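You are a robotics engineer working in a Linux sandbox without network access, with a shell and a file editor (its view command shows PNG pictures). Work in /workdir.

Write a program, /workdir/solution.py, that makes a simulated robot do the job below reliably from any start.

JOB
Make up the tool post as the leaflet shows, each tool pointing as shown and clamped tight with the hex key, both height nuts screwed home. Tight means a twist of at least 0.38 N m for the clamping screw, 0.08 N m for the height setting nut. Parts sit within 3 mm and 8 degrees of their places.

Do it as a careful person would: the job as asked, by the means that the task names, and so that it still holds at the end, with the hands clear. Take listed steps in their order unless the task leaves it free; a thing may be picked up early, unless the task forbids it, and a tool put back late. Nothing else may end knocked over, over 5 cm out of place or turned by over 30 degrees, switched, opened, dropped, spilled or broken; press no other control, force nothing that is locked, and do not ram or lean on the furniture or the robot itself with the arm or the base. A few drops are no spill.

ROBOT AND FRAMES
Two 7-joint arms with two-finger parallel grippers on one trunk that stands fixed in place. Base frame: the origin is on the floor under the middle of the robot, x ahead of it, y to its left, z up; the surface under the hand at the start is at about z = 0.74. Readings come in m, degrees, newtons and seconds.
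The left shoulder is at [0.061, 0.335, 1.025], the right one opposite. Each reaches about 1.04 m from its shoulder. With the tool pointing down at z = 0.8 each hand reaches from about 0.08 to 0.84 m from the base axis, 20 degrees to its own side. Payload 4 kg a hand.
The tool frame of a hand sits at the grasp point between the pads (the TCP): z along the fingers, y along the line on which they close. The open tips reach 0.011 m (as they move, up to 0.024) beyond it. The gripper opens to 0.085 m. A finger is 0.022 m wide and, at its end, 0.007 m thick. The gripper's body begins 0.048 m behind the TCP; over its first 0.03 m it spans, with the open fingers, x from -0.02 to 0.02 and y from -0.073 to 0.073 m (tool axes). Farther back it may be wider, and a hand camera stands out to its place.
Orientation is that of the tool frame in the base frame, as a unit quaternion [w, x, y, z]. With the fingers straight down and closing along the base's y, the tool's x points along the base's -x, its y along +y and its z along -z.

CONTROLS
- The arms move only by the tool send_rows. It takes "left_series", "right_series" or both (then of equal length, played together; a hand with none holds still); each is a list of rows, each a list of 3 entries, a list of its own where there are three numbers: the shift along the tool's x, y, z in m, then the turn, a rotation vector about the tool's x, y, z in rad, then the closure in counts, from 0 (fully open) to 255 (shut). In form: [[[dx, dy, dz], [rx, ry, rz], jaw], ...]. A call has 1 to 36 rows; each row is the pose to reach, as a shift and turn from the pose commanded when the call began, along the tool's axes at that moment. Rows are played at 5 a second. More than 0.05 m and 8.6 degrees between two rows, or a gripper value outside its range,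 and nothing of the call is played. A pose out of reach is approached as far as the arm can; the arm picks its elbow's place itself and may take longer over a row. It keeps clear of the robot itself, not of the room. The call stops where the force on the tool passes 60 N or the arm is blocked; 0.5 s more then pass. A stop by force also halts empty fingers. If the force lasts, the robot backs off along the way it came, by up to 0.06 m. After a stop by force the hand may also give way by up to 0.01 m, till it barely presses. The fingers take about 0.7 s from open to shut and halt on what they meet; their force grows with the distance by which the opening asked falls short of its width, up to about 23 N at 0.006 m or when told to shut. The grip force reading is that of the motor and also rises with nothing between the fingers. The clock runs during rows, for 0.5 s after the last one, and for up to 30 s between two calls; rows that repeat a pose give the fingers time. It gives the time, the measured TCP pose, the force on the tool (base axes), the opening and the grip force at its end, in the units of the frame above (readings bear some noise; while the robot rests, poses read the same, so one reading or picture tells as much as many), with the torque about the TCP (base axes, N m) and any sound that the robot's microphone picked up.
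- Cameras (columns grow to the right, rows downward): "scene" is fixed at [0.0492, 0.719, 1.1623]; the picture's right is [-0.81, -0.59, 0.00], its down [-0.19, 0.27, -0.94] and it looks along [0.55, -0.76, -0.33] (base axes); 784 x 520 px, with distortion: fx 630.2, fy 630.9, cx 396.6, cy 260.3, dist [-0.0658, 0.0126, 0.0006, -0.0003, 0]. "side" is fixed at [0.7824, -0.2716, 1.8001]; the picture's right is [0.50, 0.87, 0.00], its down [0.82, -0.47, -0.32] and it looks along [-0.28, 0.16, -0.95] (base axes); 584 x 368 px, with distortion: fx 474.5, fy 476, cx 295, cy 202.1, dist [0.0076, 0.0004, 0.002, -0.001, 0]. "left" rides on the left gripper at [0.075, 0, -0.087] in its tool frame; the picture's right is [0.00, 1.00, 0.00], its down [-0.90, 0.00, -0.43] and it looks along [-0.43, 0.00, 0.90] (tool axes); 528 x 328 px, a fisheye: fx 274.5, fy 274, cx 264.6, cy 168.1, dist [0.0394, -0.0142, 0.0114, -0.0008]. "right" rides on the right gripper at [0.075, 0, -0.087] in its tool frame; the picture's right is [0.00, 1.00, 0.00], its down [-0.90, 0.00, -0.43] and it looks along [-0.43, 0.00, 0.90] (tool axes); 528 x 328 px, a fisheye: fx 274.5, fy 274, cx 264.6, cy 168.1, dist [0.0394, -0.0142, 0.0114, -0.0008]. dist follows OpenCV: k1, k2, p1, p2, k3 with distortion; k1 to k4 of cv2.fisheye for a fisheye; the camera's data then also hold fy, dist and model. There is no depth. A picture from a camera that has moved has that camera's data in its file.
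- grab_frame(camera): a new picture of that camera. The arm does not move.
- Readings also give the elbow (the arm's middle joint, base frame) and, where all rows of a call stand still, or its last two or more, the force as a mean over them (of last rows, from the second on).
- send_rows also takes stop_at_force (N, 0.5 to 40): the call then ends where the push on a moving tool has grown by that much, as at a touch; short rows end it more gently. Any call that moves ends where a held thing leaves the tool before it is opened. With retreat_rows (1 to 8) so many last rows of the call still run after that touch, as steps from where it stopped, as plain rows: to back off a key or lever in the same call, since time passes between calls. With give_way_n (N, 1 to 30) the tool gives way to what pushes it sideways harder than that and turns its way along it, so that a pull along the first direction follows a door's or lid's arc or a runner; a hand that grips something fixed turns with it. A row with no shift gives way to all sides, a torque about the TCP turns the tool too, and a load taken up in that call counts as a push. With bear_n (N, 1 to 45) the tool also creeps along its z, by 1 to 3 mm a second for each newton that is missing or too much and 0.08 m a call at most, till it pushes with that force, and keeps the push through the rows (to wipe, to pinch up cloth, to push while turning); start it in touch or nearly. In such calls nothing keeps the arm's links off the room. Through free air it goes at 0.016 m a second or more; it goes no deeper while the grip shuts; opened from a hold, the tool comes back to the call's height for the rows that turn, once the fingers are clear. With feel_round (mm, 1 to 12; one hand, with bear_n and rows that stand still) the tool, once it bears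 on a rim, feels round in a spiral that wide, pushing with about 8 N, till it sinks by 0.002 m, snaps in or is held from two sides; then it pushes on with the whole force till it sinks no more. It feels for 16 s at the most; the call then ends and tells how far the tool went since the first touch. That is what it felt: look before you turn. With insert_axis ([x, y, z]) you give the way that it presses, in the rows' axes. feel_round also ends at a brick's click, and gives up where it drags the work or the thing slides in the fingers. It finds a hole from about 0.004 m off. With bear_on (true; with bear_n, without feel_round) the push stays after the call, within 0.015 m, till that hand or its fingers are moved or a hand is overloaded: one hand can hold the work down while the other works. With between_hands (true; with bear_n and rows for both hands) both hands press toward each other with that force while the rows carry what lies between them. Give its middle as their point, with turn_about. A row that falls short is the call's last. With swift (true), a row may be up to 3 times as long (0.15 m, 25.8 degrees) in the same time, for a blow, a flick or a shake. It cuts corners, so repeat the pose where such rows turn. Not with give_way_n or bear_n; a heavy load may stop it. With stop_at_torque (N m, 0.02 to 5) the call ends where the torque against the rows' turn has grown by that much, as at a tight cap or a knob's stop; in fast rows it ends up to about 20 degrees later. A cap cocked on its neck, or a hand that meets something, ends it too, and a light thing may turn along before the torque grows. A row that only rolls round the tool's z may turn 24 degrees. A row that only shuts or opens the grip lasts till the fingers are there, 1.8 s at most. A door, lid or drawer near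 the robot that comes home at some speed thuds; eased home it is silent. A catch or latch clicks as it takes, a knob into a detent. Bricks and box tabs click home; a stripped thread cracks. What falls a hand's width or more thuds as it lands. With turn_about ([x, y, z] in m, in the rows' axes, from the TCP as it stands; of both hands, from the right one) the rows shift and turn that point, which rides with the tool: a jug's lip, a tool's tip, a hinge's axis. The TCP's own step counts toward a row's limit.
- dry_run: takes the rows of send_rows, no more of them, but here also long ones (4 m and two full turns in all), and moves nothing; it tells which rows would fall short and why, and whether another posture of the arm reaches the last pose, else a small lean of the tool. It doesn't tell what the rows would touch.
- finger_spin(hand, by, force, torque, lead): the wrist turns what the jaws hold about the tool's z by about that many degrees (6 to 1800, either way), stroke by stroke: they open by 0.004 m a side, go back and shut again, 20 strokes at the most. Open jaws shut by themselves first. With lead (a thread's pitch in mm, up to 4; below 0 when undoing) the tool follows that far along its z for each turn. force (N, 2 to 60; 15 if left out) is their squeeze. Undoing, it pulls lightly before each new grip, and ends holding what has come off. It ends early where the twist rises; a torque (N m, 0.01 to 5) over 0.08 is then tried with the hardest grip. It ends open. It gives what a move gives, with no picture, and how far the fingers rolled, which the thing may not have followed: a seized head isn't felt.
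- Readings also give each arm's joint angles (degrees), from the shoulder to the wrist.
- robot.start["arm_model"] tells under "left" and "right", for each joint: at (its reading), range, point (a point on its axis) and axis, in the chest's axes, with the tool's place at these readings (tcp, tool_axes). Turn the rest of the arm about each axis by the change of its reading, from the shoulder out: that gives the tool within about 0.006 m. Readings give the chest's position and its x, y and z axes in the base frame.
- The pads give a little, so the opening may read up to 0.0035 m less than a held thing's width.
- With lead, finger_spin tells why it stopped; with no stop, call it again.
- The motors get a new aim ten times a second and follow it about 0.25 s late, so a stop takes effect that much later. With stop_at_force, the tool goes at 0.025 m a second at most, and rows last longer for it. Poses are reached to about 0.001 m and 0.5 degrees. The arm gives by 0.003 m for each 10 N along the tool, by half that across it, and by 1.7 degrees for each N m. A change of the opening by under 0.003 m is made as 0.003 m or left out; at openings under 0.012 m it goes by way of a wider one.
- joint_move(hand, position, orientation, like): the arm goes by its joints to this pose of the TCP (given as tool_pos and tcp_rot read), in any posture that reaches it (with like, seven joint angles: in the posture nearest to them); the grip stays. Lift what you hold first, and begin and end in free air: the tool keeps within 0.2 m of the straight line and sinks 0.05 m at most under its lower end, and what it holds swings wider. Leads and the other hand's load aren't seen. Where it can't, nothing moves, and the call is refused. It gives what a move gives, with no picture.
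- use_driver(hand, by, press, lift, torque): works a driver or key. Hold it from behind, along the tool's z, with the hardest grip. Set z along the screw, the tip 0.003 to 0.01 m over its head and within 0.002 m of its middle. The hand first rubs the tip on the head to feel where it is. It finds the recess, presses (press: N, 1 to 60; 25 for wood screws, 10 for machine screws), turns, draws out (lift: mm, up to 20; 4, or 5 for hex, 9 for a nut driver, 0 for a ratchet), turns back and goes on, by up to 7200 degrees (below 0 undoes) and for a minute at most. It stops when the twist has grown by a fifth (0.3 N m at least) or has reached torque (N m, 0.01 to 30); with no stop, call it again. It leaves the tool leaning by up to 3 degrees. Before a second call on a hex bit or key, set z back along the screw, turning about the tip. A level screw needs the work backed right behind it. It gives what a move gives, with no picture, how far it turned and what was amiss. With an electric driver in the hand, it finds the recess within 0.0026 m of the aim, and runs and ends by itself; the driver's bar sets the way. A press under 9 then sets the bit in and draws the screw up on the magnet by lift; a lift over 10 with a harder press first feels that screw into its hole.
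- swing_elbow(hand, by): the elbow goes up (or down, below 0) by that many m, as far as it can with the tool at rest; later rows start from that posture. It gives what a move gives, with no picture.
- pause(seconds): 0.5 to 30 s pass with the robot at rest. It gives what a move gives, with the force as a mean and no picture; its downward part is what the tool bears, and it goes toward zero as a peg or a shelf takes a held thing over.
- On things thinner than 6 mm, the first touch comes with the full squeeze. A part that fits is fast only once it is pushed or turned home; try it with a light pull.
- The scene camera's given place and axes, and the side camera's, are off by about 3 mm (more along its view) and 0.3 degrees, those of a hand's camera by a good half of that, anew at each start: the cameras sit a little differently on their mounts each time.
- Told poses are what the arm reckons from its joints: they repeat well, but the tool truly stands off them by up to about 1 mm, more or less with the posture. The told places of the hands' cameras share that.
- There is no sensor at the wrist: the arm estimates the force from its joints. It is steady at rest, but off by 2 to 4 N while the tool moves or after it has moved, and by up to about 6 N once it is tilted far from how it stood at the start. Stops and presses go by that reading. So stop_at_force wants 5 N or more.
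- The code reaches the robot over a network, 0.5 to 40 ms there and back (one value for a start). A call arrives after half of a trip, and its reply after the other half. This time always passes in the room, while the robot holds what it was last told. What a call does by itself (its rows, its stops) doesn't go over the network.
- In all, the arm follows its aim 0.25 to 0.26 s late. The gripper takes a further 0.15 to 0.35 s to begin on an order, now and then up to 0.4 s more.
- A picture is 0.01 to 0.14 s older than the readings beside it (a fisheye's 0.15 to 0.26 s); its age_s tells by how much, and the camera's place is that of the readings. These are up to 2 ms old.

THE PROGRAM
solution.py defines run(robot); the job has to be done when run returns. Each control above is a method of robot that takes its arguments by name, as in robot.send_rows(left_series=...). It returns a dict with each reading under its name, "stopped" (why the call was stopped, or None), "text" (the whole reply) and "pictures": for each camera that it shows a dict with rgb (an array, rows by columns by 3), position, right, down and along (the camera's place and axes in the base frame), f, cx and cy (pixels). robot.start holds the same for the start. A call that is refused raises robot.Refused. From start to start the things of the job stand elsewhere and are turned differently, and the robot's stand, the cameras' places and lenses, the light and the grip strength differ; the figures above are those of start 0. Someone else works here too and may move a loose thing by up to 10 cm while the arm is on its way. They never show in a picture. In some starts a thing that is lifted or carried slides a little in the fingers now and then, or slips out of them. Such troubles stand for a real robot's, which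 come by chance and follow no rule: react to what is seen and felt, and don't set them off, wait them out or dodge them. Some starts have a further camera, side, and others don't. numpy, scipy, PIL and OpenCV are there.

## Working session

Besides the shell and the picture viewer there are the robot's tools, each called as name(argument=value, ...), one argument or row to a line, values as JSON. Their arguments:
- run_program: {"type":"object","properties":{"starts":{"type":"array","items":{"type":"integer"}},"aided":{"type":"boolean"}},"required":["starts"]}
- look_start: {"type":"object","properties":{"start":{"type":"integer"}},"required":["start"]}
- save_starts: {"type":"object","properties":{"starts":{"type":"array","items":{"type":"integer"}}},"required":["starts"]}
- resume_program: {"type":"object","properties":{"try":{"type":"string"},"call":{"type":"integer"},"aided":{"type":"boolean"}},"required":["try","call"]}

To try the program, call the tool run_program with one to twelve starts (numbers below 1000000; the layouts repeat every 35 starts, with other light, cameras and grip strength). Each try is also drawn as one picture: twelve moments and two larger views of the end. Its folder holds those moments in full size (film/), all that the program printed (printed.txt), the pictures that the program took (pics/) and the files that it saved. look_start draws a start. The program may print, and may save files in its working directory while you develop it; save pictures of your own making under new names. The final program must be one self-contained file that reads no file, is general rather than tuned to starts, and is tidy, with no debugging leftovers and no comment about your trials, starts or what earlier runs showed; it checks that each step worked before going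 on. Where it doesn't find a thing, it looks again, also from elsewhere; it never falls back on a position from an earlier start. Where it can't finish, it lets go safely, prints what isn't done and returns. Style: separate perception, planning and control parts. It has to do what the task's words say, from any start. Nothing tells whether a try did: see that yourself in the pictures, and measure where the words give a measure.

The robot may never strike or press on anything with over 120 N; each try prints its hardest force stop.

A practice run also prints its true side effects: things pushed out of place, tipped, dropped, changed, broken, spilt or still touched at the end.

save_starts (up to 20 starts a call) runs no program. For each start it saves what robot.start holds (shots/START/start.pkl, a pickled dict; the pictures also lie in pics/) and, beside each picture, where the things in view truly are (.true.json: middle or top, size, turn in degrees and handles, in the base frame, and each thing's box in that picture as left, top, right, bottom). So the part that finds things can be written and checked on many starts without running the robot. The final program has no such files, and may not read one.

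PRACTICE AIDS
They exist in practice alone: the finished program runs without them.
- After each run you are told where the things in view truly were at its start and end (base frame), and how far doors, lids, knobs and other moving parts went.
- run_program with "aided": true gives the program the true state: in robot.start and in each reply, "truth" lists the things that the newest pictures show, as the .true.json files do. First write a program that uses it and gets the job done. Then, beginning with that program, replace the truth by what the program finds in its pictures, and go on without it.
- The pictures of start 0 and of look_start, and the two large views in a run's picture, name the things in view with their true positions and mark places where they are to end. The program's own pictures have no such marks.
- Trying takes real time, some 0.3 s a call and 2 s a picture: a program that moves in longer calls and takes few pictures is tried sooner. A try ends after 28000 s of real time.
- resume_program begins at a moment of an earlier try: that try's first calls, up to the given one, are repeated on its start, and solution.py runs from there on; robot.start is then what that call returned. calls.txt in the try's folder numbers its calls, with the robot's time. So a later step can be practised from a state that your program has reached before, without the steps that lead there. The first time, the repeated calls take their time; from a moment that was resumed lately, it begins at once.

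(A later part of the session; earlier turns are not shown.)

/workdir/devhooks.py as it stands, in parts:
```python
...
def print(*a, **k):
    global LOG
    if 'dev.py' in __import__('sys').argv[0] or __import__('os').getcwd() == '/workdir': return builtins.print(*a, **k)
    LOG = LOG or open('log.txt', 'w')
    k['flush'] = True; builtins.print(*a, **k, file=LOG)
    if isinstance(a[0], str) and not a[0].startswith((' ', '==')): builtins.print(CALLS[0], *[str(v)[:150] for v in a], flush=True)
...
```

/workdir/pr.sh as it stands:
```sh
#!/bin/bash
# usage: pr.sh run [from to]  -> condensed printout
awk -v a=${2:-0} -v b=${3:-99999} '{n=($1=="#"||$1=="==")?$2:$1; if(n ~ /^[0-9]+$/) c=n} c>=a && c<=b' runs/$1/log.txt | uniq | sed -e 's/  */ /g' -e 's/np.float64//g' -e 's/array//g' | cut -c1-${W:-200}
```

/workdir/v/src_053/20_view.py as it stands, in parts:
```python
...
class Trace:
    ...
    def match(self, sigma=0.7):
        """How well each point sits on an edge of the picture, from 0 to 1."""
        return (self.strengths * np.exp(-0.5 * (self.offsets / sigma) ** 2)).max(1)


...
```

```bash
cd /workdir && cat > t89.py <<'EOF'
import glob,re,numpy as np
def vec(s): return [np.array(v.split(),float) for v in re.findall(r'\[([-\d. e]+)\]',s)]
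for f in sorted(glob.glob('runs/05[0-4]_*/log.txt')+glob.glob('runs/049_*/log.txt')):
    laps=[];cur=[];bias=[];lf=[];fails=0;spins=[];n=0
    for l in open(f):
        m=re.match(r'\s+\d+ lap (\d+) (.*)',l)
        if m:
            if m[1]=='0' and cur: laps.append(len(cur)); cur=[]
            v=vec(m[2]); cur.append(v); lf.append(v[1][2])
        m=re.match(r'\s+\d+ key grip (.*)',l)
        if m: bias.append(vec(m[1])[0][2])
        fails+='did not get into the screw' in l
        if 'finger_spin' in l: n+=1
        if l.startswith('==') and n: spins.append(n); n=0
    if cur: laps.append(len(cur))
    if laps: print(f[5:-8],'bias %.1f'%np.median(bias or [0]),'lapforce %.1f'%np.median(lf),laps,fails,spins)
EOF
python3 t89.py
```

```text
049_start11 bias 0.3 lapforce 4.6 [4, 4, 16, 15] 0 [4, 3, 3, 3]
049_start15 bias 0.7 lapforce 4.6 [7, 23, 3] 1 [4, 4, 3, 3]
049_start21 bias -0.3 lapforce 4.7 [3, 3, 3, 5] 0 [4, 3, 3, 3, 3, 3]
050_start12 bias 0.5 lapforce 4.5 [4, 3, 8, 8] 0 [4, 4, 4, 3, 3, 3]
050_start23 bias -0.9 lapforce 4.5 [2, 5, 9, 1] 0 [3, 9, 9, 4, 3, 3]
050_start24 bias 3.2 lapforce 4.2 [3, 3, 1, 2] 0 [3, 3, 3, 4, 3, 3]
051_start26 bias 1.6 lapforce 4.4 [2, 2, 7, 9] 0 [3, 3, 4, 3, 3, 3]
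051_start29 bias 0.8 lapforce 4.4 [3, 7, 4, 5, 7] 0 [4, 3, 4, 4, 3, 3]
051_start30 bias 1.0 lapforce 4.7 [2, 1, 6, 14, 15] 1 [3, 3, 3, 4, 3, 3]
051_start31 bias 1.5 lapforce 4.5 [1, 6, 8, 1, 4] 0 [4, 4, 5, 7, 3, 3]
051_start32 bias 2.0 lapforce 4.6 [6, 4, 3] 0 [3, 3, 3, 1]
051_start33 bias 0.7 lapforce 4.7 [9, 3, 6, 2] 0 [3, 4, 5, 4, 3, 3]
052_start1 bias 1.7 lapforce 5.0 [2, 7, 8, 8, 1, 5, 6] 1 [3, 4, 3, 3, 3, 3]
052_start16 bias 0.3 lapforce 4.9 [5, 1, 7, 8, 1] 0 [3, 3, 3, 3, 2, 3]
052_start27 bias 1.1 lapforce 4.5 [6, 2, 11, 14, 1] 0 [7, 3, 3, 3, 3, 3]
052_start46 bias 0.8 lapforce 4.5 [2, 1, 6, 2, 2] 1 [3, 4, 3, 4, 3, 3]
052_start49 bias -0.0 lapforce 4.9 [7, 7, 23, 17, 5] 1 [3, 3, 5, 4, 3, 2]
052_start50 bias 1.4 lapforce 4.7 [11, 2, 2, 6] 0 [3, 3, 3, 4, 3, 3]
052_start60 bias 1.2 lapforce 5.0 [5, 7, 5, 7] 0 [3, 4, 3, 4, 3, 3]
052_start63 bias 1.9 lapforce 4.9 [4, 5, 3, 3] 0 [3, 3, 3, 3, 3, 3]
052_start67 bias 2.2 lapforce 3.9 [1, 5, 2, 2, 10, 1] 0 [4, 3, 3, 3, 3, 3]
052_start69 bias 1.0 lapforce 4.5 [1, 1, 15, 5] 0 [3, 3, 3, 4, 3, 3]
054_start75 bias 4.2 lapforce 4.7 [3, 9, 10, 7, 16] 1 [7, 6, 3, 4, 3, 3]
```

```bash
cd /workdir && W=210 ./pr.sh 054_start89 680 842 | grep -v "\['stops so far: 3'\]" | cut -c1-250 | head -40; ls runs/054_start89/*.state | tail -8
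```

```text
 687 found [('screw', ([ 668.99, -320.47, 745.64]), (0.51))] {} 
 687 plan screw pick r g4 tilt44 | place r g4 tilt37
 694 inspect screw [-0.02 0.27 -0.16] 0.47 TRUE [-0.77 -1.81 -1.85] yaw -88.0 175 tilt 81 82.0 
 694 plan screw pick r g4 tilt44 | place r g4 tilt37
fit the near right screw: there is no free way for the hand
== 695 fit the near right screw 2 t 1628.7 wall 1071 cpu 161
 695 plan screw pick r g11 tilt0 | place r g11 tilt82
 698 hover [ 0.06 -0.38 0.01] 0.54 TRUE [-0.83 -1.45 -1.86] yaw -88.0 1 tilt 81 82.0 
 700 took 12.8 13.0 24.7 0.8 
 702 slid? 0.52 0.53 
 702 gauge [ 0.05 -0.92 0.04] [-0.09 -0.22 1.34] 0.52 TRUE [-0.4 -1.5 -1.46] yaw -88.0 0 tilt 81 81.9 
 702 plan screw place r g11 tilt82
fit the near right screw: there is no free way for the hand
== 703 fit the near right screw 3 t 1640.1 wall 1080 cpu 163
 703 plan screw place r g11 tilt82
fit the near right screw: there is no free way for the hand
== 704 fit the near right screw 4 t 1640.1 wall 1082 cpu 163
 704 plan screw place r g11 tilt0
 707 slid? 0.44 0.48 
 707 gauge [-0.24 0.57 -0.09] [ 0.03 0.27 -0.51] 0.44 TRUE [-0.71 -0.26 -1.5 ] yaw -87.0 -1 tilt 81 82.3 
 765 gone key [518.66 74.01 758.97] 
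 765 found [('key', ([520.61, 73.04, 758.34]), (0.85))] {} 
 765 plan screw pick r g11 tilt0 | place r g11 tilt82
 772 inspect screw [0.43 0.47 0. ] 0.5 TRUE [-1.23 -1.62 -1.84] yaw -88.0 2 tilt 81 82.0 
 772 plan screw pick r g11 tilt0 | place r g11 tilt82
 776 hover [1.1 0.11 0.01] 0.54 TRUE [-2.33 -1.74 -1.86] yaw -88.0 0 tilt 81 82.0 
 778 took 12.8 13.0 24.4 0.88 
 780 slid? 0.54 0.55 
 780 gauge [-0.34 -0.6 -0.09] [ 0.06 -0.01 -0.8 ] 0.54 TRUE [-1.49 -0.3 -1.35] yaw -89.0 0 tilt 81 82.0 
 780 plan screw place r g11 tilt82
fit the near right screw: there is no free way for the hand
== 781 put down what is held 0 t 1729.0 wall 1152 cpu 177
 781 plan screw place r g11 tilt0
 784 slid? 0.46 0.48 
 784 gauge [-0.24 0.18 -0.01] [-0.09 -0.19 1.18] 0.46 TRUE [-1.15 -0.61 -1.89] yaw -90.0 -1 tilt 81 81.8 
== 789 leave the block in its place 0 t 1740.1 wall 1161 cpu 179
 794 shoved [-25.4 -3.7 6.3] [102.37 7.1 -2.85] 110.78 
 816 shoved [ 0.5 0.5 -0.3] [55.26 -0.71 -0.32] 47.23 
 825 rest [ 0.11 -0.13 -0.12] 0.77 
== 826 take the left hand away 0 t 1809.4 wall 1205 cpu 181
runs/054_start89/c0515.state
runs/054_start89/c0556.state
runs/054_start89/c0598.state
runs/054_start89/c0642.state
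runs/054_start89/c0668.state
runs/054_start89/c0695.state
runs/054_start89/c0703.state
runs/054_start89/c0704.state
```

```bash
cd /workdir && ls && ls src && wc -l src/* && cat src/84_key.py
```

```text
__pycache__
build.sh
ctx.py
data.py
dev.py
devhooks.py
e1.py
e2.py
e3.py
e4.py
e5.py
e6.py
e7.py
e8.py
e90.py
e91.py
e92.py
ed.py
ev.sh
exp.py
exp2.py
f.sh
fi.sh
inject.py
k.sh
lint.py
mont.py
mountL0.pkl
mounts.pkl
p1.py
p2.py
p2.sh
p3.py
p4.py
p5.py
p6.py
p7.py
pics
pk.py
pr.sh
r.sh
runs
shapefit.py
shapes_dev.py
shots
solution.py
src
start0
t1.py
t10.py
t11.py
t12.py
t13.py
t2.py
t20.py
t21.py
t22.py
t23.py
t24.py
t3.py
t30.py
t31.py
t32.py
t33.py
t34.py
t35.py
t36.py
t4.py
t40.py
t41.py
t42.py
t43.py
t44.py
t45.py
t46.py
t47.py
t48.py
t49.py
t5.py
t50.py
t51.py
t52.py
t53.py
t54.py
t55.py
t6.py
t60.py
t61.py
t62.py
t7.py
t70.py
t71.py
t72.py
t73.py
t74.py
t75.py
t76.py
t77.py
t78.py
t79.py
t8.py
t80.py
t81.py
t82.py
t83.py
t84.py
t85.py
t86.py
t87.py
t88.py
t89.py
t9.py
v
wrap.py
xh.py
00_head.py
10_solids.py
12_shapes.py
20_view.py
25_coarse.py
27_relief.py
30_parts.py
31_comb.py
32_key.py
35_world.py
40_reach.py
42_terrain.py
44_grasps.py
46_plan.py
60_arm.py
70_crew.py
72_handling.py
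80_fitting.py
84_key.py
86_shove.py
90_job.py
base0.py
cam.py
    99 src/00_head.py
   143 src/10_solids.py
   110 src/12_shapes.py
   252 src/20_view.py
    23 src/25_coarse.py
   188 src/27_relief.py
   386 src/30_parts.py
    80 src/31_comb.py
    94 src/32_key.py
   125 src/35_world.py
    72 src/40_reach.py
   115 src/42_terrain.py
    73 src/44_grasps.py
   286 src/46_plan.py
   172 src/60_arm.py
   235 src/70_crew.py
   213 src/72_handling.py
   350 src/80_fitting.py
   181 src/84_key.py
    98 src/86_shove.py
    73 src/90_job.py
    80 src/base0.py
    50 src/cam.py
  3498 total


KEY_DOWN = pose(rotation=rot(Y, 90)) @ pose([-0.0327, 0, -0.0917])    # the key, standing on its short end
SOCKET_DEPTH, LEVER = 0.0047, 0.055
TIGHT = 0.7    # N m on the key; well over what is asked for, as the arm feels it only roughly


class Tightener(Fitter):
    """Work with the hex key."""

    key_used = False

    def head(self, seat):
        return apply(self.place(seat), 0.028 * Z)

    def key_poses(self, seat, height):
        return [pose(self.head(seat) + height * Z, rot(Z, yaw)) @ KEY_DOWN for yaw in range(0, 360, 15)]

    def can_drive(self, arm, seat, shift=0.0):
        return arm.reach.slack(pose(self.head(seat) + 0.065 * Z + shift, DOWN)) > 0.011

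    def take_key(self, arm, seat):
        key = self.spare(KEYS, self.head(seat))
        if self.other(arm).held is key and self.other(arm).grasp is GRASPS[KEYS][0]:
            self.return_key()
        if not self.key_used:
            self.inspect(self.arm_near(key.middle), key)
            self.world.note_key_home(key)
            self.key_used = True
        self.bring(key, Goal(self.key_poses(seat, 0.005), fitting_leads(KEYS), 0.015 * Z, arm))

    def return_key(self):
        key, home = self.spare(KEYS, self.world.block.middle), self.world.key_home

        def at_home():
            return np.linalg.norm(apply(key.T - home, KEY.corners), axis=1).max() < 0.025

        if key not in self.loose() or not at_home():
            step = self.bring(key, Goal([home], resting_leads(KEYS)))
            self.put_down(step.arm, step.T)
        self.inspect(self.arm_near(key.middle), key)
        if not at_home():
            raise Trouble('the key does not lie in its place')

    def tighten(self, seat):
        """A screw falls to the arm nearer to the block if that one reaches it, so the key seldom changes hands."""
        if not (self.fitted(seat) and self.fitted(seat).snug):
            if any(arm.held and arm.held.kind is KEYS for arm in self.arms):
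                self.return_key()
            self.fit_screw(seat)
        arm = self.arm_near(self.world.home[:3, 3])
        if not all(self.can_drive(arm, s) for s in SCREW_SEATS if s.side == seat.side):
            arm = self.arm_near(self.head(seat))
        self.take_key(arm, seat)
        if not any(self.turn_key(arm, seat) > TIGHT for _ in range(3)):
            raise Trouble('the key did not get the screw tight')

    def turn_key(self, arm, seat):
        """Set the key in a screw, turn it by its long arm, and draw it out again; gives the twist that was felt."""
        key, axis = arm.held, self.engage(arm, seat)
        arm.glide(turned(arm.T, rot(Z, 4), axis), turn=2, rest=2)
        self.stand_key(arm, axis)
        tool = key.T @ arm.grasp.T
        self.grip_key(arm, key, turned(tool, rot(tool[:3, 1], -math.degrees(LEVER / 0.27)), axis + 0.3 * Z))
        twist = self.wrench(arm, axis)
        self.stand_key(arm, axis)
        self.withdraw_key(arm, key, axis)
        return twist

    def aim_key(self, arm, seat):
        """Find a screw's head and the key's tip by sight, and their heights by a touch on the head's rim.

        Gives the head, and the tip in the tool frame. Two pictures a quarter turn apart show how far the camera is off.
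        """
        tools = [T @ arm.grasp.T for T in self.key_poses(seat, 0.02)]
        tool, views = tools[np.argmin(abs(arm.reach.posture(tools)[2] + 20))], []
        for turn in (0, 90):
            self.go(arm, turned(tool, rot(Z, turn), tool[:3, 3]))
            views.append(arm.look())
        self.sight(views[1])
        heads = [find_head(view, self.place(seat)) for view in views]
        if heads[0] is None or heads[1] is None:
            self.fitted(seat).snug = False
            raise Missing(self.fitted(seat))
        tip = find_key_tip(views, apply(inverse(arm.grasp.T) @ inverse(KEY_DOWN), np.zeros(3)))
        if tip is not None and arm.width < arm.grasp.width + 0.0008:
            error = np.r_[np.linalg.solve((views[1].tool - views[0].tool)[:2, :2], (heads[1] - heads[0])[:2]), 0]
            head, tip = heads[1] - arm.T[:3, :3] @ error, tip - error
            rim = shifted(arm.T, head + 0.004 * arm.T[:3, 1] - apply(arm.T, tip))
            arm.glide(shifted(rim, 0.008 * Z), step=0.006)
            arm.push(shifted(rim, -0.007 * Z), 5, step=0.002)
            longer, ray = (arm.T - rim)[2, 3], tip - CAMERA[:3, 3]
            note('rim', longer / MM, 'error', error / MM, (head - self.head(seat)) / MM, (tip + longer * ray / ray[2]) / MM)
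            arm.move(0.002 * Z)
            if abs(longer) < 0.005:
                return head, tip + longer * ray / ray[2]
        arm.move(0.02 * Z)
        self.set_down(arm)

    def engage(self, arm, seat):
        """Press the key's short end on a screw and roll it, in widening circles, until it sinks in; gives the head.

        Each lap ends with a little way back, which frees a key that has caught in the mouth of the socket.
        """
        head, tip = self.aim_key(arm, seat)
        start = shifted(arm.T, head - apply(arm.T, tip))
        for height in (0.002, 0.0003):
            arm.glide(shifted(start, height * Z), step=0.002, rest=1)
        width = arm.width
        for lap in range(23):
            aim = shifted(start, (arm.T - start)[2, 3] * Z)
            radius = (0.6 + 0.4 * (lap // 8)) * MM
            arm.play([shifted(turned(aim, rot(Z, -8 * lap - turn), head), radius * level(60 * k + 25 * lap) * (k < 12))
                      for k, turn in enumerate([*range(1, 13), 10, 8])], bear_n=5)
            sunk = head - apply(arm.T, tip)
            note('lap', lap, sunk / MM, arm.force, arm.width / MM, arm.reading('moment')[2])
            if arm.width > width + 0.0005:
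                arm.glide(turned(arm.T, rot(Z, 12), head), turn=2)
                break
            if sunk[2] > 0.002:
                return head
        arm.move(0.02 * Z, step=0.004)
        raise Trouble('the key did not get into the screw')

    def stand_key(self, arm, axis):
        """Let go of the key, which stays standing in its screw."""
        key = arm.held
        key.T = pose(axis - SOCKET_DEPTH * Z, rot(Z, heading(np.cross(arm.T[:3, 1], -Z)))) @ KEY_DOWN
        arm.release()

    def grip_key(self, arm, key, tool):
        arm.glide(tool, step=0.01, rest=2)
        taken = arm.take(key, GRASPS[KEYS][0])
        note('key grip', arm.width / MM, arm.force)
        if not taken:
            arm.release()
            arm.move(0.03 * Z)
            raise Missing(key)

    def withdraw_key(self, arm, key, axis):
        """See how the key leans in its screw, take it squarely by the bend again, and draw it out."""
        arm.move(0.025 * Z)
        tip, across = axis - SOCKET_DEPTH * Z, key.T[:3, 1]
        views = [view for s in BOTH for view in self.close_views(arm, key.middle, 1, 0.16, unit(s * across + 0.3 * Z))]
        fits = [Part(KEYS, turned(key.T, rot(Z, yaw) @ rot(across, lean), tip))
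                for yaw in (-6, 0, 6) for lean in (0, -4)]
        for fit in fits:
            refit(fit, views, 1.5, 2, self.world.bodies([key]), (6, 4, 2.5, 1.5))
        best = max(fits, key=lambda fit: fit.match)
        note('standing', (apply(best.T @ inverse(KEY_DOWN), np.zeros(3)) - tip) / MM, np.degrees(rotvec((inverse(key.T) @ best.T)[:3, :3])), best.match, view=views[0], bodies=[best])
        key.T, tip = best.T, apply(best.T @ inverse(KEY_DOWN), np.zeros(3))
        if best.match < KEYS.seen:
            raise Missing(key)
        tool = key.T @ GRASPS[KEYS][0].T
        tool = turned(tool, spin(swing(tool[:3, 1], tool[:3, 1] * [1, 1, 0])), tool[:3, 3])
        self.go(arm, shifted(tool, 0.03 * Z), 0.018)
        self.grip_key(arm, key, tool)
        arm.grip = arm.first_grip = inverse(arm.grasp.T)
        arm.glide(turned(arm.T, spin(swing(arm.T[:3, 2], -Z)), tip), turn=1.5)
        for turn in (0, 3, -6, 3):
            arm.glide(turned(arm.T, rot(Z, turn), tip), turn=2)
            if not arm.move(0.012 * Z, step=0.002, stop_at_force=9):
                break
        arm.move(0.012 * Z)

    def wrench(self, arm, axis):
        """Turn the key by its long arm until the screw holds against it; gives the twist that was felt."""
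        start, width, idle = arm.T, arm.width, arm.force
        for turn in range(2, 76, 2):
            arm.glide(turned(start, rot(Z, -turn), axis), turn=1.5, rest=2)
            pried = np.clip((arm.width - width) / 0.0015, 0, 1)
            twist = np.cross(arm.T[:3, 3] - axis, arm.force - idle)[2] + pried * 0.018 * arm.reading('grasp_force')
            note('wrench', turn, twist, arm.force - idle, arm.width / MM, arm.reading('moment')[2])
            if twist > TIGHT or arm.roll > 172 or np.linalg.norm((arm.force - idle)[:2]) > 18:
                break
        for _ in range(8):
            arm.glide(turned(arm.T, rot(Z, 3), axis), turn=2, rest=2)
            note('ease', np.cross(arm.T[:3, 3] - axis, arm.force - idle)[2], arm.force - idle, arm.width / MM)
            if np.cross(arm.T[:3, 3] - axis, arm.force - idle)[2] < 0.12:
                break
        return twist
```

```bash
cd /workdir && cat src/60_arm.py
```

```text
# ======================================================================================================
# Control
# ======================================================================================================

SHUT = 255


class Trouble(Exception):
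    """A step did not go as planned; it may be tried again after a new look."""


class Missing(Trouble):
    """A part is not where it was last seen, or has left the fingers."""

    def __init__(self, part):
        super().__init__(f'a {part.kind.name} is not where it should be')
        self.part = part


def jaw_for(width):
    return int(np.clip(round((0.0853 - width) / 0.000335), 0, SHUT))


class Arm:
    """One arm with its gripper and camera. Every move starts from the measured pose."""

    def __init__(self, robot, side, readings):
        self.robot, self.side, self.readings = robot, side, readings
        self.sign = 1 if side == 'left' else -1
        self.reach = Reach(robot.start['arm_model'][side], np.array(robot.start['chest position']))
        self.stand = pose([0.42, self.sign * 0.52, 1.05], rot(Z, self.sign * 130) @ DOWN)    # out of the other's way
        self.mount = np.eye(4)
        self.jaw = jaw_for(self.width)
        self.held = None          # the part in the fingers
        self.grasp = None         # the way it is held
        self.grip = None          # its pose in the tool frame
        self.first_grip = None    # that pose as the fingers shut, or after the last slide

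    def reading(self, name):
        return self.readings[f'{self.side}_{name}']

    @property
    def T(self):
        w, x, y, z = self.reading('tcp_rot')
        return pose(self.reading('tool_pos'), Rotation.from_quat([x, y, z, w]).as_matrix())

    @property
    def width(self):
        return self.reading('width')

    @property
    def force(self):
        return np.array(self.reading('force'))

    @property
    def roll(self):
        return self.reach.roll_sign * self.reading('joint angles')[6]

    def distance(self, T):
        return np.linalg.norm((self.T - T)[:3, 3])

    def carrying(self, T):
        """The pose of the tool that puts the held part at T."""
        return T @ inverse(self.grip)

    def call(self, control, **arguments):
        try:
            reply = getattr(self.robot, control)(**arguments)
        except self.robot.Refused as refusal:
            raise Trouble(f'{control} was refused: {refusal}') from None
        self.readings.update(reply)
        if self.held:
            self.held.T = self.T @ self.grip
            if self.width < 0.4 * self.grasp.width or 'left the tool' in (reply['stopped'] or ''):
                part = self.held
                self.release()
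                raise Missing(part)
        return reply

    def send(self, rows, **options):
        return self.call('send_rows', **{f'{self.side}_series': rows}, **options)['stopped']

    def rows(self, poses):
        back = inverse(self.T)
        return [[(back @ T)[:3, 3].tolist(), rotvec((back @ T)[:3, :3]).tolist(), self.jaw] for T in poses]

    def play(self, poses, **options):
        """Run through the poses; tells why the arm was stopped, if it was."""
        for first in range(0, len(poses), 36):
            if first and self.distance(poses[first - 1]) > 0.004:
                return 'the arm fell short'
            stopped = self.send(self.rows(poses[first:first + 36]), **options)
            if stopped:
                return stopped
        return None

    def glide(self, goal, step=0.045, turn=7.5, rest=0, **options):
        return self.play(self.reach.line(self.T, goal, self.roll, step, turn)[0] + [goal] * rest, **options)

    def move(self, shift, step=0.01, **options):
        return self.glide(shifted(self.T, shift), step, **options)

    def push(self, goal, force, step=0.004):
        """Move on to a pose until something firm resists; gives the distance that is left."""
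        left = np.inf
        for _ in range(4):
            stopped = self.glide(goal, step, 2, stop_at_force=force)
            before, left = left, self.distance(goal)
            if not stopped and left < 0.0015 or left > before - MM:
                break
        return left

    def travel(self, goal, terrain, width=None):
        """Go to a pose by a free way and come to rest there; once up, the fingers take the given opening."""
        if self.reading('joint angles')[5] < 0:
            self.untangle()
        route = plan_route(self, goal, terrain, width)
        if route is None:
            raise Trouble('there is no free way for the hand')
        for stop in route:
            if (np.abs(stop - self.T).max() > 0.002 or stop is goal) and self.glide(stop, rest=2 * (stop is goal)):
                raise Trouble('the hand met something on its way')
            if width is not None:
                self.jaw = jaw_for(width)
        if width is not None and abs(self.width - width) > 0.002:
            self.set_jaw(self.jaw)
        if self.distance(goal) > 0.004 or np.abs(self.T - goal)[:3, :3].max() > 0.04:
            self.untangle()
            raise Trouble('the hand did not get to its place')

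    def untangle(self):
        """Raise the hand while the wrist rolls back from its end; then go aside by the joints, in the usual posture."""
        for _ in range(5):
            if self.T[2, 3] < BENCH + 0.24:
                rise, roll = np.array([-0.004, 0, 0.015]), -7 * np.sign(self.roll)
                self.play([shifted(self.T, k * rise) @ pose(rotation=rot(Z, k * roll)) for k in range(1, 5)])
        x, y, z, w = Rotation.from_matrix(self.stand[:3, :3]).as_quat().tolist()
        self.call('joint_move', hand=self.side, position=self.stand[:3, 3].tolist(), orientation=[w, x, y, z],
                  like=[-20, 20, 0, 90, 0, 70, 0])

    def set_jaw(self, jaw):
        self.jaw = jaw
        self.send([[[0, 0, 0], [0, 0, 0], jaw]])

    def take(self, part, grasp):
        """Shut the fingers on a part; tells whether they have met something of its width."""
        self.set_jaw(SHUT)
        if -0.0035 < self.width - grasp.width < 0.0028:
            self.held, self.grasp = part, grasp
            self.grip = self.first_grip = inverse(self.T) @ part.T
        return self.held is part

    def release(self, slack=SLACK):
        self.held = None
        self.set_jaw(jaw_for(self.width + slack))

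    def twirl(self, degrees, **options):
        """Turn what is between the fingers, stroke by stroke; tells why that stopped, if it did."""
        self.held = None
        stopped = self.call('finger_spin', hand=self.side, by=degrees, **options)['stopped']
        self.jaw = jaw_for(self.width)
        return stopped

    def view(self, picture):
        view = View(picture, self.mount, [Body(finger_screen(round(self.width / MM)), self.T)])
        view.arm, view.tool = self, self.T
        return view

    def look(self):
        return self.view(self.robot.grab_frame(camera=self.side)['pictures'][self.side])
```

```bash
cd /workdir && cat src/42_terrain.py src/40_reach.py src/44_grasps.py
```

```text
SLACK = 0.007    # by how much the fingers open beyond a part's width, at the least


@functools.cache
def hand_points(width):
    """Points on the fingers and on the rest of the hand, in the tool frame, at an opening in whole millimetres."""
    shape = hand_shape(width)
    fingers = np.vstack([np.vstack([s.skin(0.0025), s.edges(0.001)[0]]) for s in shape.solids[:4]])
    return fingers, shape.skin[shape.skin[:, 2] < (tip_reach(width) - 33) * MM]


class Terrain:
    """How high things stand over each spot of the bench, plain and widened by some margins."""

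    ORIGIN, SIZE, MARGINS = np.array([0.15, -0.75]), (1000, 1500), (0, 1, 3, 6, 12)

    def __init__(self, bodies, bench, front):
        self.bench, self.front = bench, front
        self.top = np.full(self.SIZE, bench, np.float32)
        for body in bodies:
            for solid in body.shape.solids:
                self._raise(solid, body.T)
        self.wide = {m: cv2.dilate(self.top, cv2.getStructuringElement(cv2.MORPH_ELLIPSE, (2 * m + 1,) * 2))
                     for m in self.MARGINS}

    def _raise(self, solid, T):
        cells = (apply(T, solid.corners)[:, :2] - self.ORIGIN) / MM
        (x0, y0), (x1, y1) = np.clip([cells.min(0), cells.max(0) + 2], 0, self.SIZE).astype(int)
        planes = solid.planes @ inverse(T)
        slope = np.where(abs(planes[:, 2]) < 1e-4, 1e-4, planes[:, 2])
        spots = np.stack(np.meshgrid(np.arange(x0, x1), np.arange(y0, y1), indexing='ij'), -1) * MM + self.ORIGIN
        heights = -(spots @ planes[:, :2].T + planes[:, 3]) / slope
        top, bottom = heights[..., slope > 0].min(-1), heights[..., slope < 0].max(-1)
        self.top[x0:x1, y0:y1] = np.maximum(self.top[x0:x1, y0:y1], np.where(top > bottom, top, 0))

    def read(self, layer, points):
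        i, j = np.round((points[..., :2] - self.ORIGIN) / MM).astype(int).reshape(-1, 2).T
        return layer.take(i * self.SIZE[1] + j, mode='clip')

    def gap(self, points, margin):
        """How far the lowest of the points is above the things within so many millimetres of it."""
        return (points[..., 2].ravel() - self.read(self.wide[margin], points)).min()

    def crowding(self, T, *widths):
        """0 if the hand stands free at these openings, more as things come near, infinite if it would run into them."""
        fingers, hand = (apply(T, np.vstack(p)) for p in zip(*[hand_points(round(w / MM)) for w in widths]))
        if self.gap(fingers, 1) < 0.0006 or self.gap(hand, 3) < 0.003:
            return np.inf
        return (2.0 * (self.gap(fingers, 3) < 0.0006) + 0.5 * (self.gap(fingers, 6) < 0.0006)
                + 2.0 * (self.gap(hand, 6) < 0.005) + 0.5 * (self.gap(hand, 12) < 0.01))

    def covered(self, points):
        """Which of the points lie well under something."""
        return points[:, 2] < self.read(self.top, points) - 0.015

    def screened(self, points, eyes):
        """For each eye, the share of the points that something hides from it."""
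        rays = points[:, None] + unit(eyes[:, None] - points)[:, :, None] * np.arange(0.006, 0.13, 0.006)[:, None]
        return (rays[..., 2] < self.read(self.top, rays).reshape(rays.shape[:3])).any(2).mean(1)

    def way_out(self, points, towards):
        """The level shift towards a spot that draws the points out from under something; none if they lie open."""
        covered = self.covered(points)
        way = unit((towards - points[covered].mean(0)) * [1, 1, 0]) if covered.any() else 0 * X
        enough = (d for d in np.arange(0.005, 0.09, 0.005) if not self.covered(points + (d - 0.004) * way).any())
        return next(enough, 0.0) * way

    def free_spots(self, low, high, radius, count):
        """Level spots well apart, on the bench or on a board, with at least so much room about them."""
        (x0, y0), (x1, y1) = np.clip((np.array([low[:2], high[:2]]) - self.ORIGIN) / MM, 0, self.SIZE).astype(int)
        top, spots = self.top[x0:x1, y0:y1], []
        room = np.max([cv2.distanceTransform(np.pad(abs(top - self.bench - floor * MM) < MM, 1).astype(np.uint8),
                                             cv2.DIST_L2, 5)[1:-1, 1:-1] for floor in (0, BOARD_TOP)], 0) * MM
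        while len(spots) < count and room.max() > radius:
            i, j = np.unravel_index(room.argmax(), room.shape)
            spots.append(np.r_[self.ORIGIN + np.array([x0 + i, y0 + j]) * MM, top[i, j]])
            cv2.circle(room, (int(j), int(i)), 90, 0, -1)
        return spots


def load_of(arm, width=None):
    """Points on the hand, also at a new opening, and on what it holds, in the tool frame."""
    hand = thin(np.vstack([points for w in {arm.width, width or 0.0} for points in hand_points(round(w / MM))]), 0.008)
    return np.vstack([hand, apply(arm.grip, arm.held.shape.skin)]) if arm.held else hand


def plan_route(arm, goal, terrain, width=None):
    """Legs that take the hand and its load up, over and down to the goal; None if there is no such way."""
    load = load_of(arm, width)
    far = np.linalg.norm((goal - arm.T)[:2, 3]) > 0.06 or np.abs(goal - arm.T)[:3, :3].max() > 0.5
    home = pose([terrain.front + 0.05 if arm.held else 0.42, arm.sign * 0.24, 1.0], rot(Z, arm.sign * 150) @ DOWN)

    def above(T, lowest):
        T = shifted(T, max(0.0, lowest - apply(T, load)[:, 2].min()) * Z)
        for _ in range(8):
            if arm.reach.slack(T) < 0.009:
                T = shifted(T, 0.003 * unit((arm.reach.shoulder - T[:3, 3]) * [1, 1, 0]))
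        return T

    heights = (0.08, 0.11, 0.14, 0.18) if far else (0, 0.04, 0.08, 0.11, 0.14)
    for detour, height in itertools.product((False, True), heights):
        stops = [above(arm.T, terrain.bench + height), *[home] * detour, above(goal, terrain.bench + height)]
        roll, clear = arm.roll, True
        for a, b in zip(stops, stops[1:]):
            poses, rolls = arm.reach.line(a, b, roll, 0.015, 8)
            roll = rolls[-1]
            bends = arm.reach.posture(poses)[1]
            clear = (clear and arm.reach.slack(poses).min() > 0.004
                     and bends.max() < 117 and bends.min() > min(24, bends[0] - 2)
                     and terrain.gap(np.array([apply(T, load) for T in [a, *poses]]), 12) > 0.012)
        if clear:
            return [*stops, goal]
    return None


# ======================================================================================================
# Planning
# ======================================================================================================

DOWN = np.diag([-1.0, 1.0, -1.0])
CAMERA = pose([0.075, 0, -0.087], frame([-0.43, 0, 0.903], [-0.903, 0, -0.43]))


class Reach:
    """What an arm can reach with its elbow up."""

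    def __init__(self, model, chest):
        points, tool_z = np.array(model['point']), np.array(model['tool_axes'][2])
        self.shoulder = chest + points[1]
        self.upper, self.fore = np.linalg.norm(points[3] - points[1]), np.linalg.norm(points[5] - points[3])
        self.hand = np.linalg.norm(np.array(model['tcp']) - points[5])
        self.roll_sign = np.sign(np.dot(model['axis'][6], tool_z))

    def posture(self, poses):
        """Distance from shoulder to wrist, bend of the wrist and roll of the last joint, for poses of the tool."""
        T = np.asarray(poses)
        z = T[..., :3, 2]
        span = T[..., :3, 3] - self.hand * z - self.shoulder
        length = np.linalg.norm(span, axis=-1, keepdims=True)
        along = span / length
        a = (self.upper ** 2 - self.fore ** 2 + length ** 2) / (2 * length)
        elbow = a * along + np.sqrt((self.upper ** 2 - a ** 2).clip(0)) * unit(Z - along * along[..., 2:])
        forearm = unit(span - elbow)
        hinge = np.cross(z, forearm)
        bend = np.degrees(np.arccos((forearm * z).sum(-1).clip(-1, 1)))
        roll = np.degrees(np.arctan2((hinge * T[..., :3, 0]).sum(-1), (hinge * T[..., :3, 1]).sum(-1)))
        return length[..., 0], bend, roll

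    def slack(self, poses):
        """How much farther the arm could stretch."""
        return self.upper + self.fore - self.posture(poses)[0]

    def strain(self, poses, roll=None):
        """0 for an easy pose, growing towards the arm's limits, infinite beyond them."""
        length, bend, own_roll = self.posture(poses)
        roll = own_roll if roll is None else roll
        slack = self.upper + self.fore - length
        nearness = np.array([(0.06 - slack) / 0.052, (0.45 - length) / 0.13, (bend - 95) / 17, (52 - bend) / 22,
                             (abs(roll) - 110) / 58]).clip(0)
        return np.where(nearness.max(0) > 1, np.inf, (nearness ** 2).sum(0))

    def line(self, start, goal, roll, step=0.045, turn=8.0):
        """Poses on a straight way, rolling the way round that the last joint (now at `roll`) allows."""
        leans = [swing(-Z, T[:3, 2]) for T in (start, goal)]
        yaws = [heading(-(spin(-lean) @ T[:3, 0])) for lean, T in zip(leans, (start, goal))]
        short = wrap(yaws[1] - yaws[0])
        best = None
        for by in (short, short - math.copysign(360, short)):
            sweep = abs(by) + math.degrees(np.linalg.norm(leans[1] - leans[0]))
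            n = max(1, math.ceil(np.linalg.norm(goal[:3, 3] - start[:3, 3]) / step), math.ceil(sweep / turn))
            poses = [pose(start[:3, 3] + t * (goal - start)[:3, 3],
                          spin(leans[0] + t * (leans[1] - leans[0])) @ rot(Z, yaws[0] + t * by) @ DOWN)
                     for t in np.arange(n + 1) / n]
            rolls = np.unwrap(np.r_[roll, self.posture(poses)[2]], period=360)[1:]
            if best is None or abs(rolls[-1]) < abs(best[1][-1]):
                best = poses[1:], rolls[1:]
            if abs(rolls[-1]) < 180:
                break
        return best


def camera_pose(target, azimuth, dip, distance):
    """Tool pose whose camera looks at the target, facing that azimuth and dipped so far below the level."""
    along = rot(Z, azimuth) @ rot(Y, dip)
    return pose(np.asarray(target) - distance * along[:, 0], frame(along[:, 0], along[:, 2])) @ inverse(CAMERA)


class Grasp:
    """A way to hold a part: the tool's pose in the part's frame, the opening, and how poor a hold it is.

    The point of the part lies `aside` from the middle of the pads and `depth` behind their tips. A grasp that can bring
    the part to its place has a `lead`: the shift from that place at which the fingers must let go. In a `hanging` grasp
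    the part swings unless it is upright.
    """

    def __init__(self, point, closing, approach, width, aside, depth, cost, lead, hanging=False):
        R = frame(approach, closing)
        self.point, self.width, self.cost, self.hanging = np.array(point) * MM, width * MM, cost, hanging
        self.T = pose(self.point - MM * (aside * R[:, 0] + (tip_reach(width) - depth) * R[:, 2]), R)
        self.shallow = depth < 3.5 and lead is None
        self.lead = None if lead is None else pose(np.array(lead) * MM)


def pinches(point, closing, approach, width, pads, cost=0.0, lead=None, hanging=False):
    """Grasps at one point, with the hand either way round. Each of the pads is (pitch, aside, depth)."""
    return [Grasp(point, sign * closing, rot(closing, pitch) @ approach, width, sign * aside, depth,
                  cost + (pitch / 70) ** 2 + 0.4 * max(0.0, 5.5 - depth), lead, hanging)
            for pitch, aside, depth in pads for sign in BOTH]


def either_way(*pads):
    return [(sign * pitch, sign * aside, depth) for pitch, aside, depth in pads for sign in BOTH]


GRASPS = {
    PLUNGERS: [*pinches((-5, 0, 8), Y, -Z, 15.8, [(0, -6, 6.3)], lead=(-12, 0, 0)),
               *pinches((0, 0, 11), Y, -Z, 15.8, [(0, 0, 8), (20, 0, 5.5)]),
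               *pinches((2.5, 0, 12.3), Y, -Z, 15.8, [(45, 0, 3.5)]),
               *pinches((0, 0, 13), Y, -Z, 15.8, [(0, 0, 2)], 1.0),
               *pinches((7, 0, 8), Y, -X, 15.8, [(0, 0, 10), (0, 0, 2), *either_way((25, 3, 6))]),
               *pinches((0, 0, 11), X, -Z, 19.8, [(0, 0, 8), (25, 0, 5)])],
    SPINDLES: [*pinches((0, 0, 41), Y, -Z, 13.9, [(0, 0, 6), (20, -3, 6)], lead=(0, 0, 2)),
               *pinches((0, 0, 38.5), Y, -Z, 13.9, [(67, -6.5, 5), (82, -6, 8)], lead=(0, 0, 4)),
               *pinches((0, 0, 30), Y, -Z, 21.4, [(37, 4, 6), (52, 4, 6)], 2.0, lead=(0, 0, 4)),
               *pinches((0, 0, 14), Y, Z, 13.9, [(0, 0, 6), (-60, -4, 3.8), (-98, 0, 6)], 1.0),
               *pinches((0, 0, 22), rot(Y, -8) @ Z, rot(Y, -8) @ -X, 44, [(0, 0, 7), (0, 5, 7), (0, -5, 7)], 1.5)],
    HOLDERS: [*[grasp for yaw, cost in ((0, 0.0), (45, 0.7), (90, 0.7), (135, 0.7)) for grasp in pinches(
                  (STUD_X, 0, 49), level(yaw), -Z, 7.3, [(0, 0, 6.5), *either_way((18, 0, 6))], cost, (0, 0, 8), True)],
              *[grasp for s in BOTH for grasp in (
                  *pinches((0, s * 27, 26), X, -Z, 35, [(0, 0, 14), (-s * 45, 0, 12)], 2.0),
                  *pinches((0, s * 30, 19), X, -s * Y, 35, [(0, 0, 14)], 2.0),
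                  *pinches((7, s * 27, 19), Z, -X, 37.5, [(0, 0, 12), (s * 45, 0, 12)], 2.0),
                  *pinches((-7, s * 27, 19), Z, X, 37.5, [(0, 0, 12), (-s * 45, 0, 12)], 2.0))]],
    TOOLS: [*[grasp for x, lead in ((29, 25), (-34, -36)) for z, depth in ((7, 5.5), (9, 4.5))
              for grasp in pinches((x, 0, z), Y, -Z, 11.8, [(0, 0, depth)], lead=(lead, 0, 1.3))],
            *[grasp for roll in (0, 90, 180, 270) for x in (-42, -3, 38) for grasp in pinches(
                np.array([x, 0, 6]) + rot(X, roll) @ Z, rot(X, roll) @ Y, rot(X, roll) @ -Z, 11.9,
                [(0, 0, 5.5), *either_way((25, 7, 4.2))], abs(x) / 60)]],
    SCREWS: [*pinches((0, 0, 26), Y, -Z, 13, [(0, 0, 5), (25, -7, 3.5)], lead=(0, 0, 0)),
             *pinches((0, 0, 24), Y, -Z, 13, [(37, 7, 3.9), (52, 6, 3.6), (67, 3, 3.7), (82, -1, 5.5)], lead=(0, 0, 1)),
             *pinches((0, 0, 8), Y, Z, 7.5, [(0, 0, 5), (-50, -8, 2.5), (-98, -2, 3.2)], 1.0),
             *pinches((0, 0, 14), rot(Y, -8) @ Z, rot(Y, -8) @ -X, 28.3, [(0, 0, 4.2)], 1.5),
             *pinches((0, 0, 14), rot(Y, -8) @ Z, rot(Y, -8) @ -X, 28.3, either_way((0, 9, 4)), 2.5)],
    NUTS: [*pinches((0, 0, 26), Y, -Z, 21.8, [(0, 0, 7)], lead=(0, 0, 0)),
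           *pinches((0, 0, 25), Y, -Z, 21.8, [(20, 2, 6), (38, 4, 7), (53, 4, 7), (68, 3, 7), (98, 0, 8)]),
           *pinches((0, 0, 2), Y, Z, 29.5, [(0, 0, 8), (-40, -3, 7)], 1.0),
           *pinches((0, 0, 15.5), Z, -X, 31, [(0, 0, 8)], 1.5)],
    KEYS: [Grasp((0, 0, 91.7), -Y, X, 6, 0, 15, 0.0, (0, 0, 0)),
           *[grasp for s in BOTH for z, cost in ((32, 0.0), (18, 0.7), (46, 0.7)) for grasp in pinches(
               (0, 0, z), X, s * Y, 6.9, [(0, 0, 6), (0, 0, 2), *either_way((25, 3, 5))], cost)]]}

# The ways in which a part may be put down between two grasps.
RESTS = {PLUNGERS: [np.eye(3), rot(Y, -90)], SPINDLES: [np.eye(3), rot(Y, -82)],
         HOLDERS: [np.eye(3), rot(X, 90), rot(X, -90), rot(Y, 90), rot(Y, -90)],
         TOOLS: [np.eye(3)], SCREWS: [rot(Y, -82)], NUTS: [np.eye(3), rot(Y, -98)]}

# The free room that each needs about its middle for that.
FOOTPRINTS = {PLUNGERS: 0.025, SPINDLES: 0.032, TOOLS: 0.058, SCREWS: 0.03, HOLDERS: 0.052, NUTS: 0.03, KEYS: 0.06}
```

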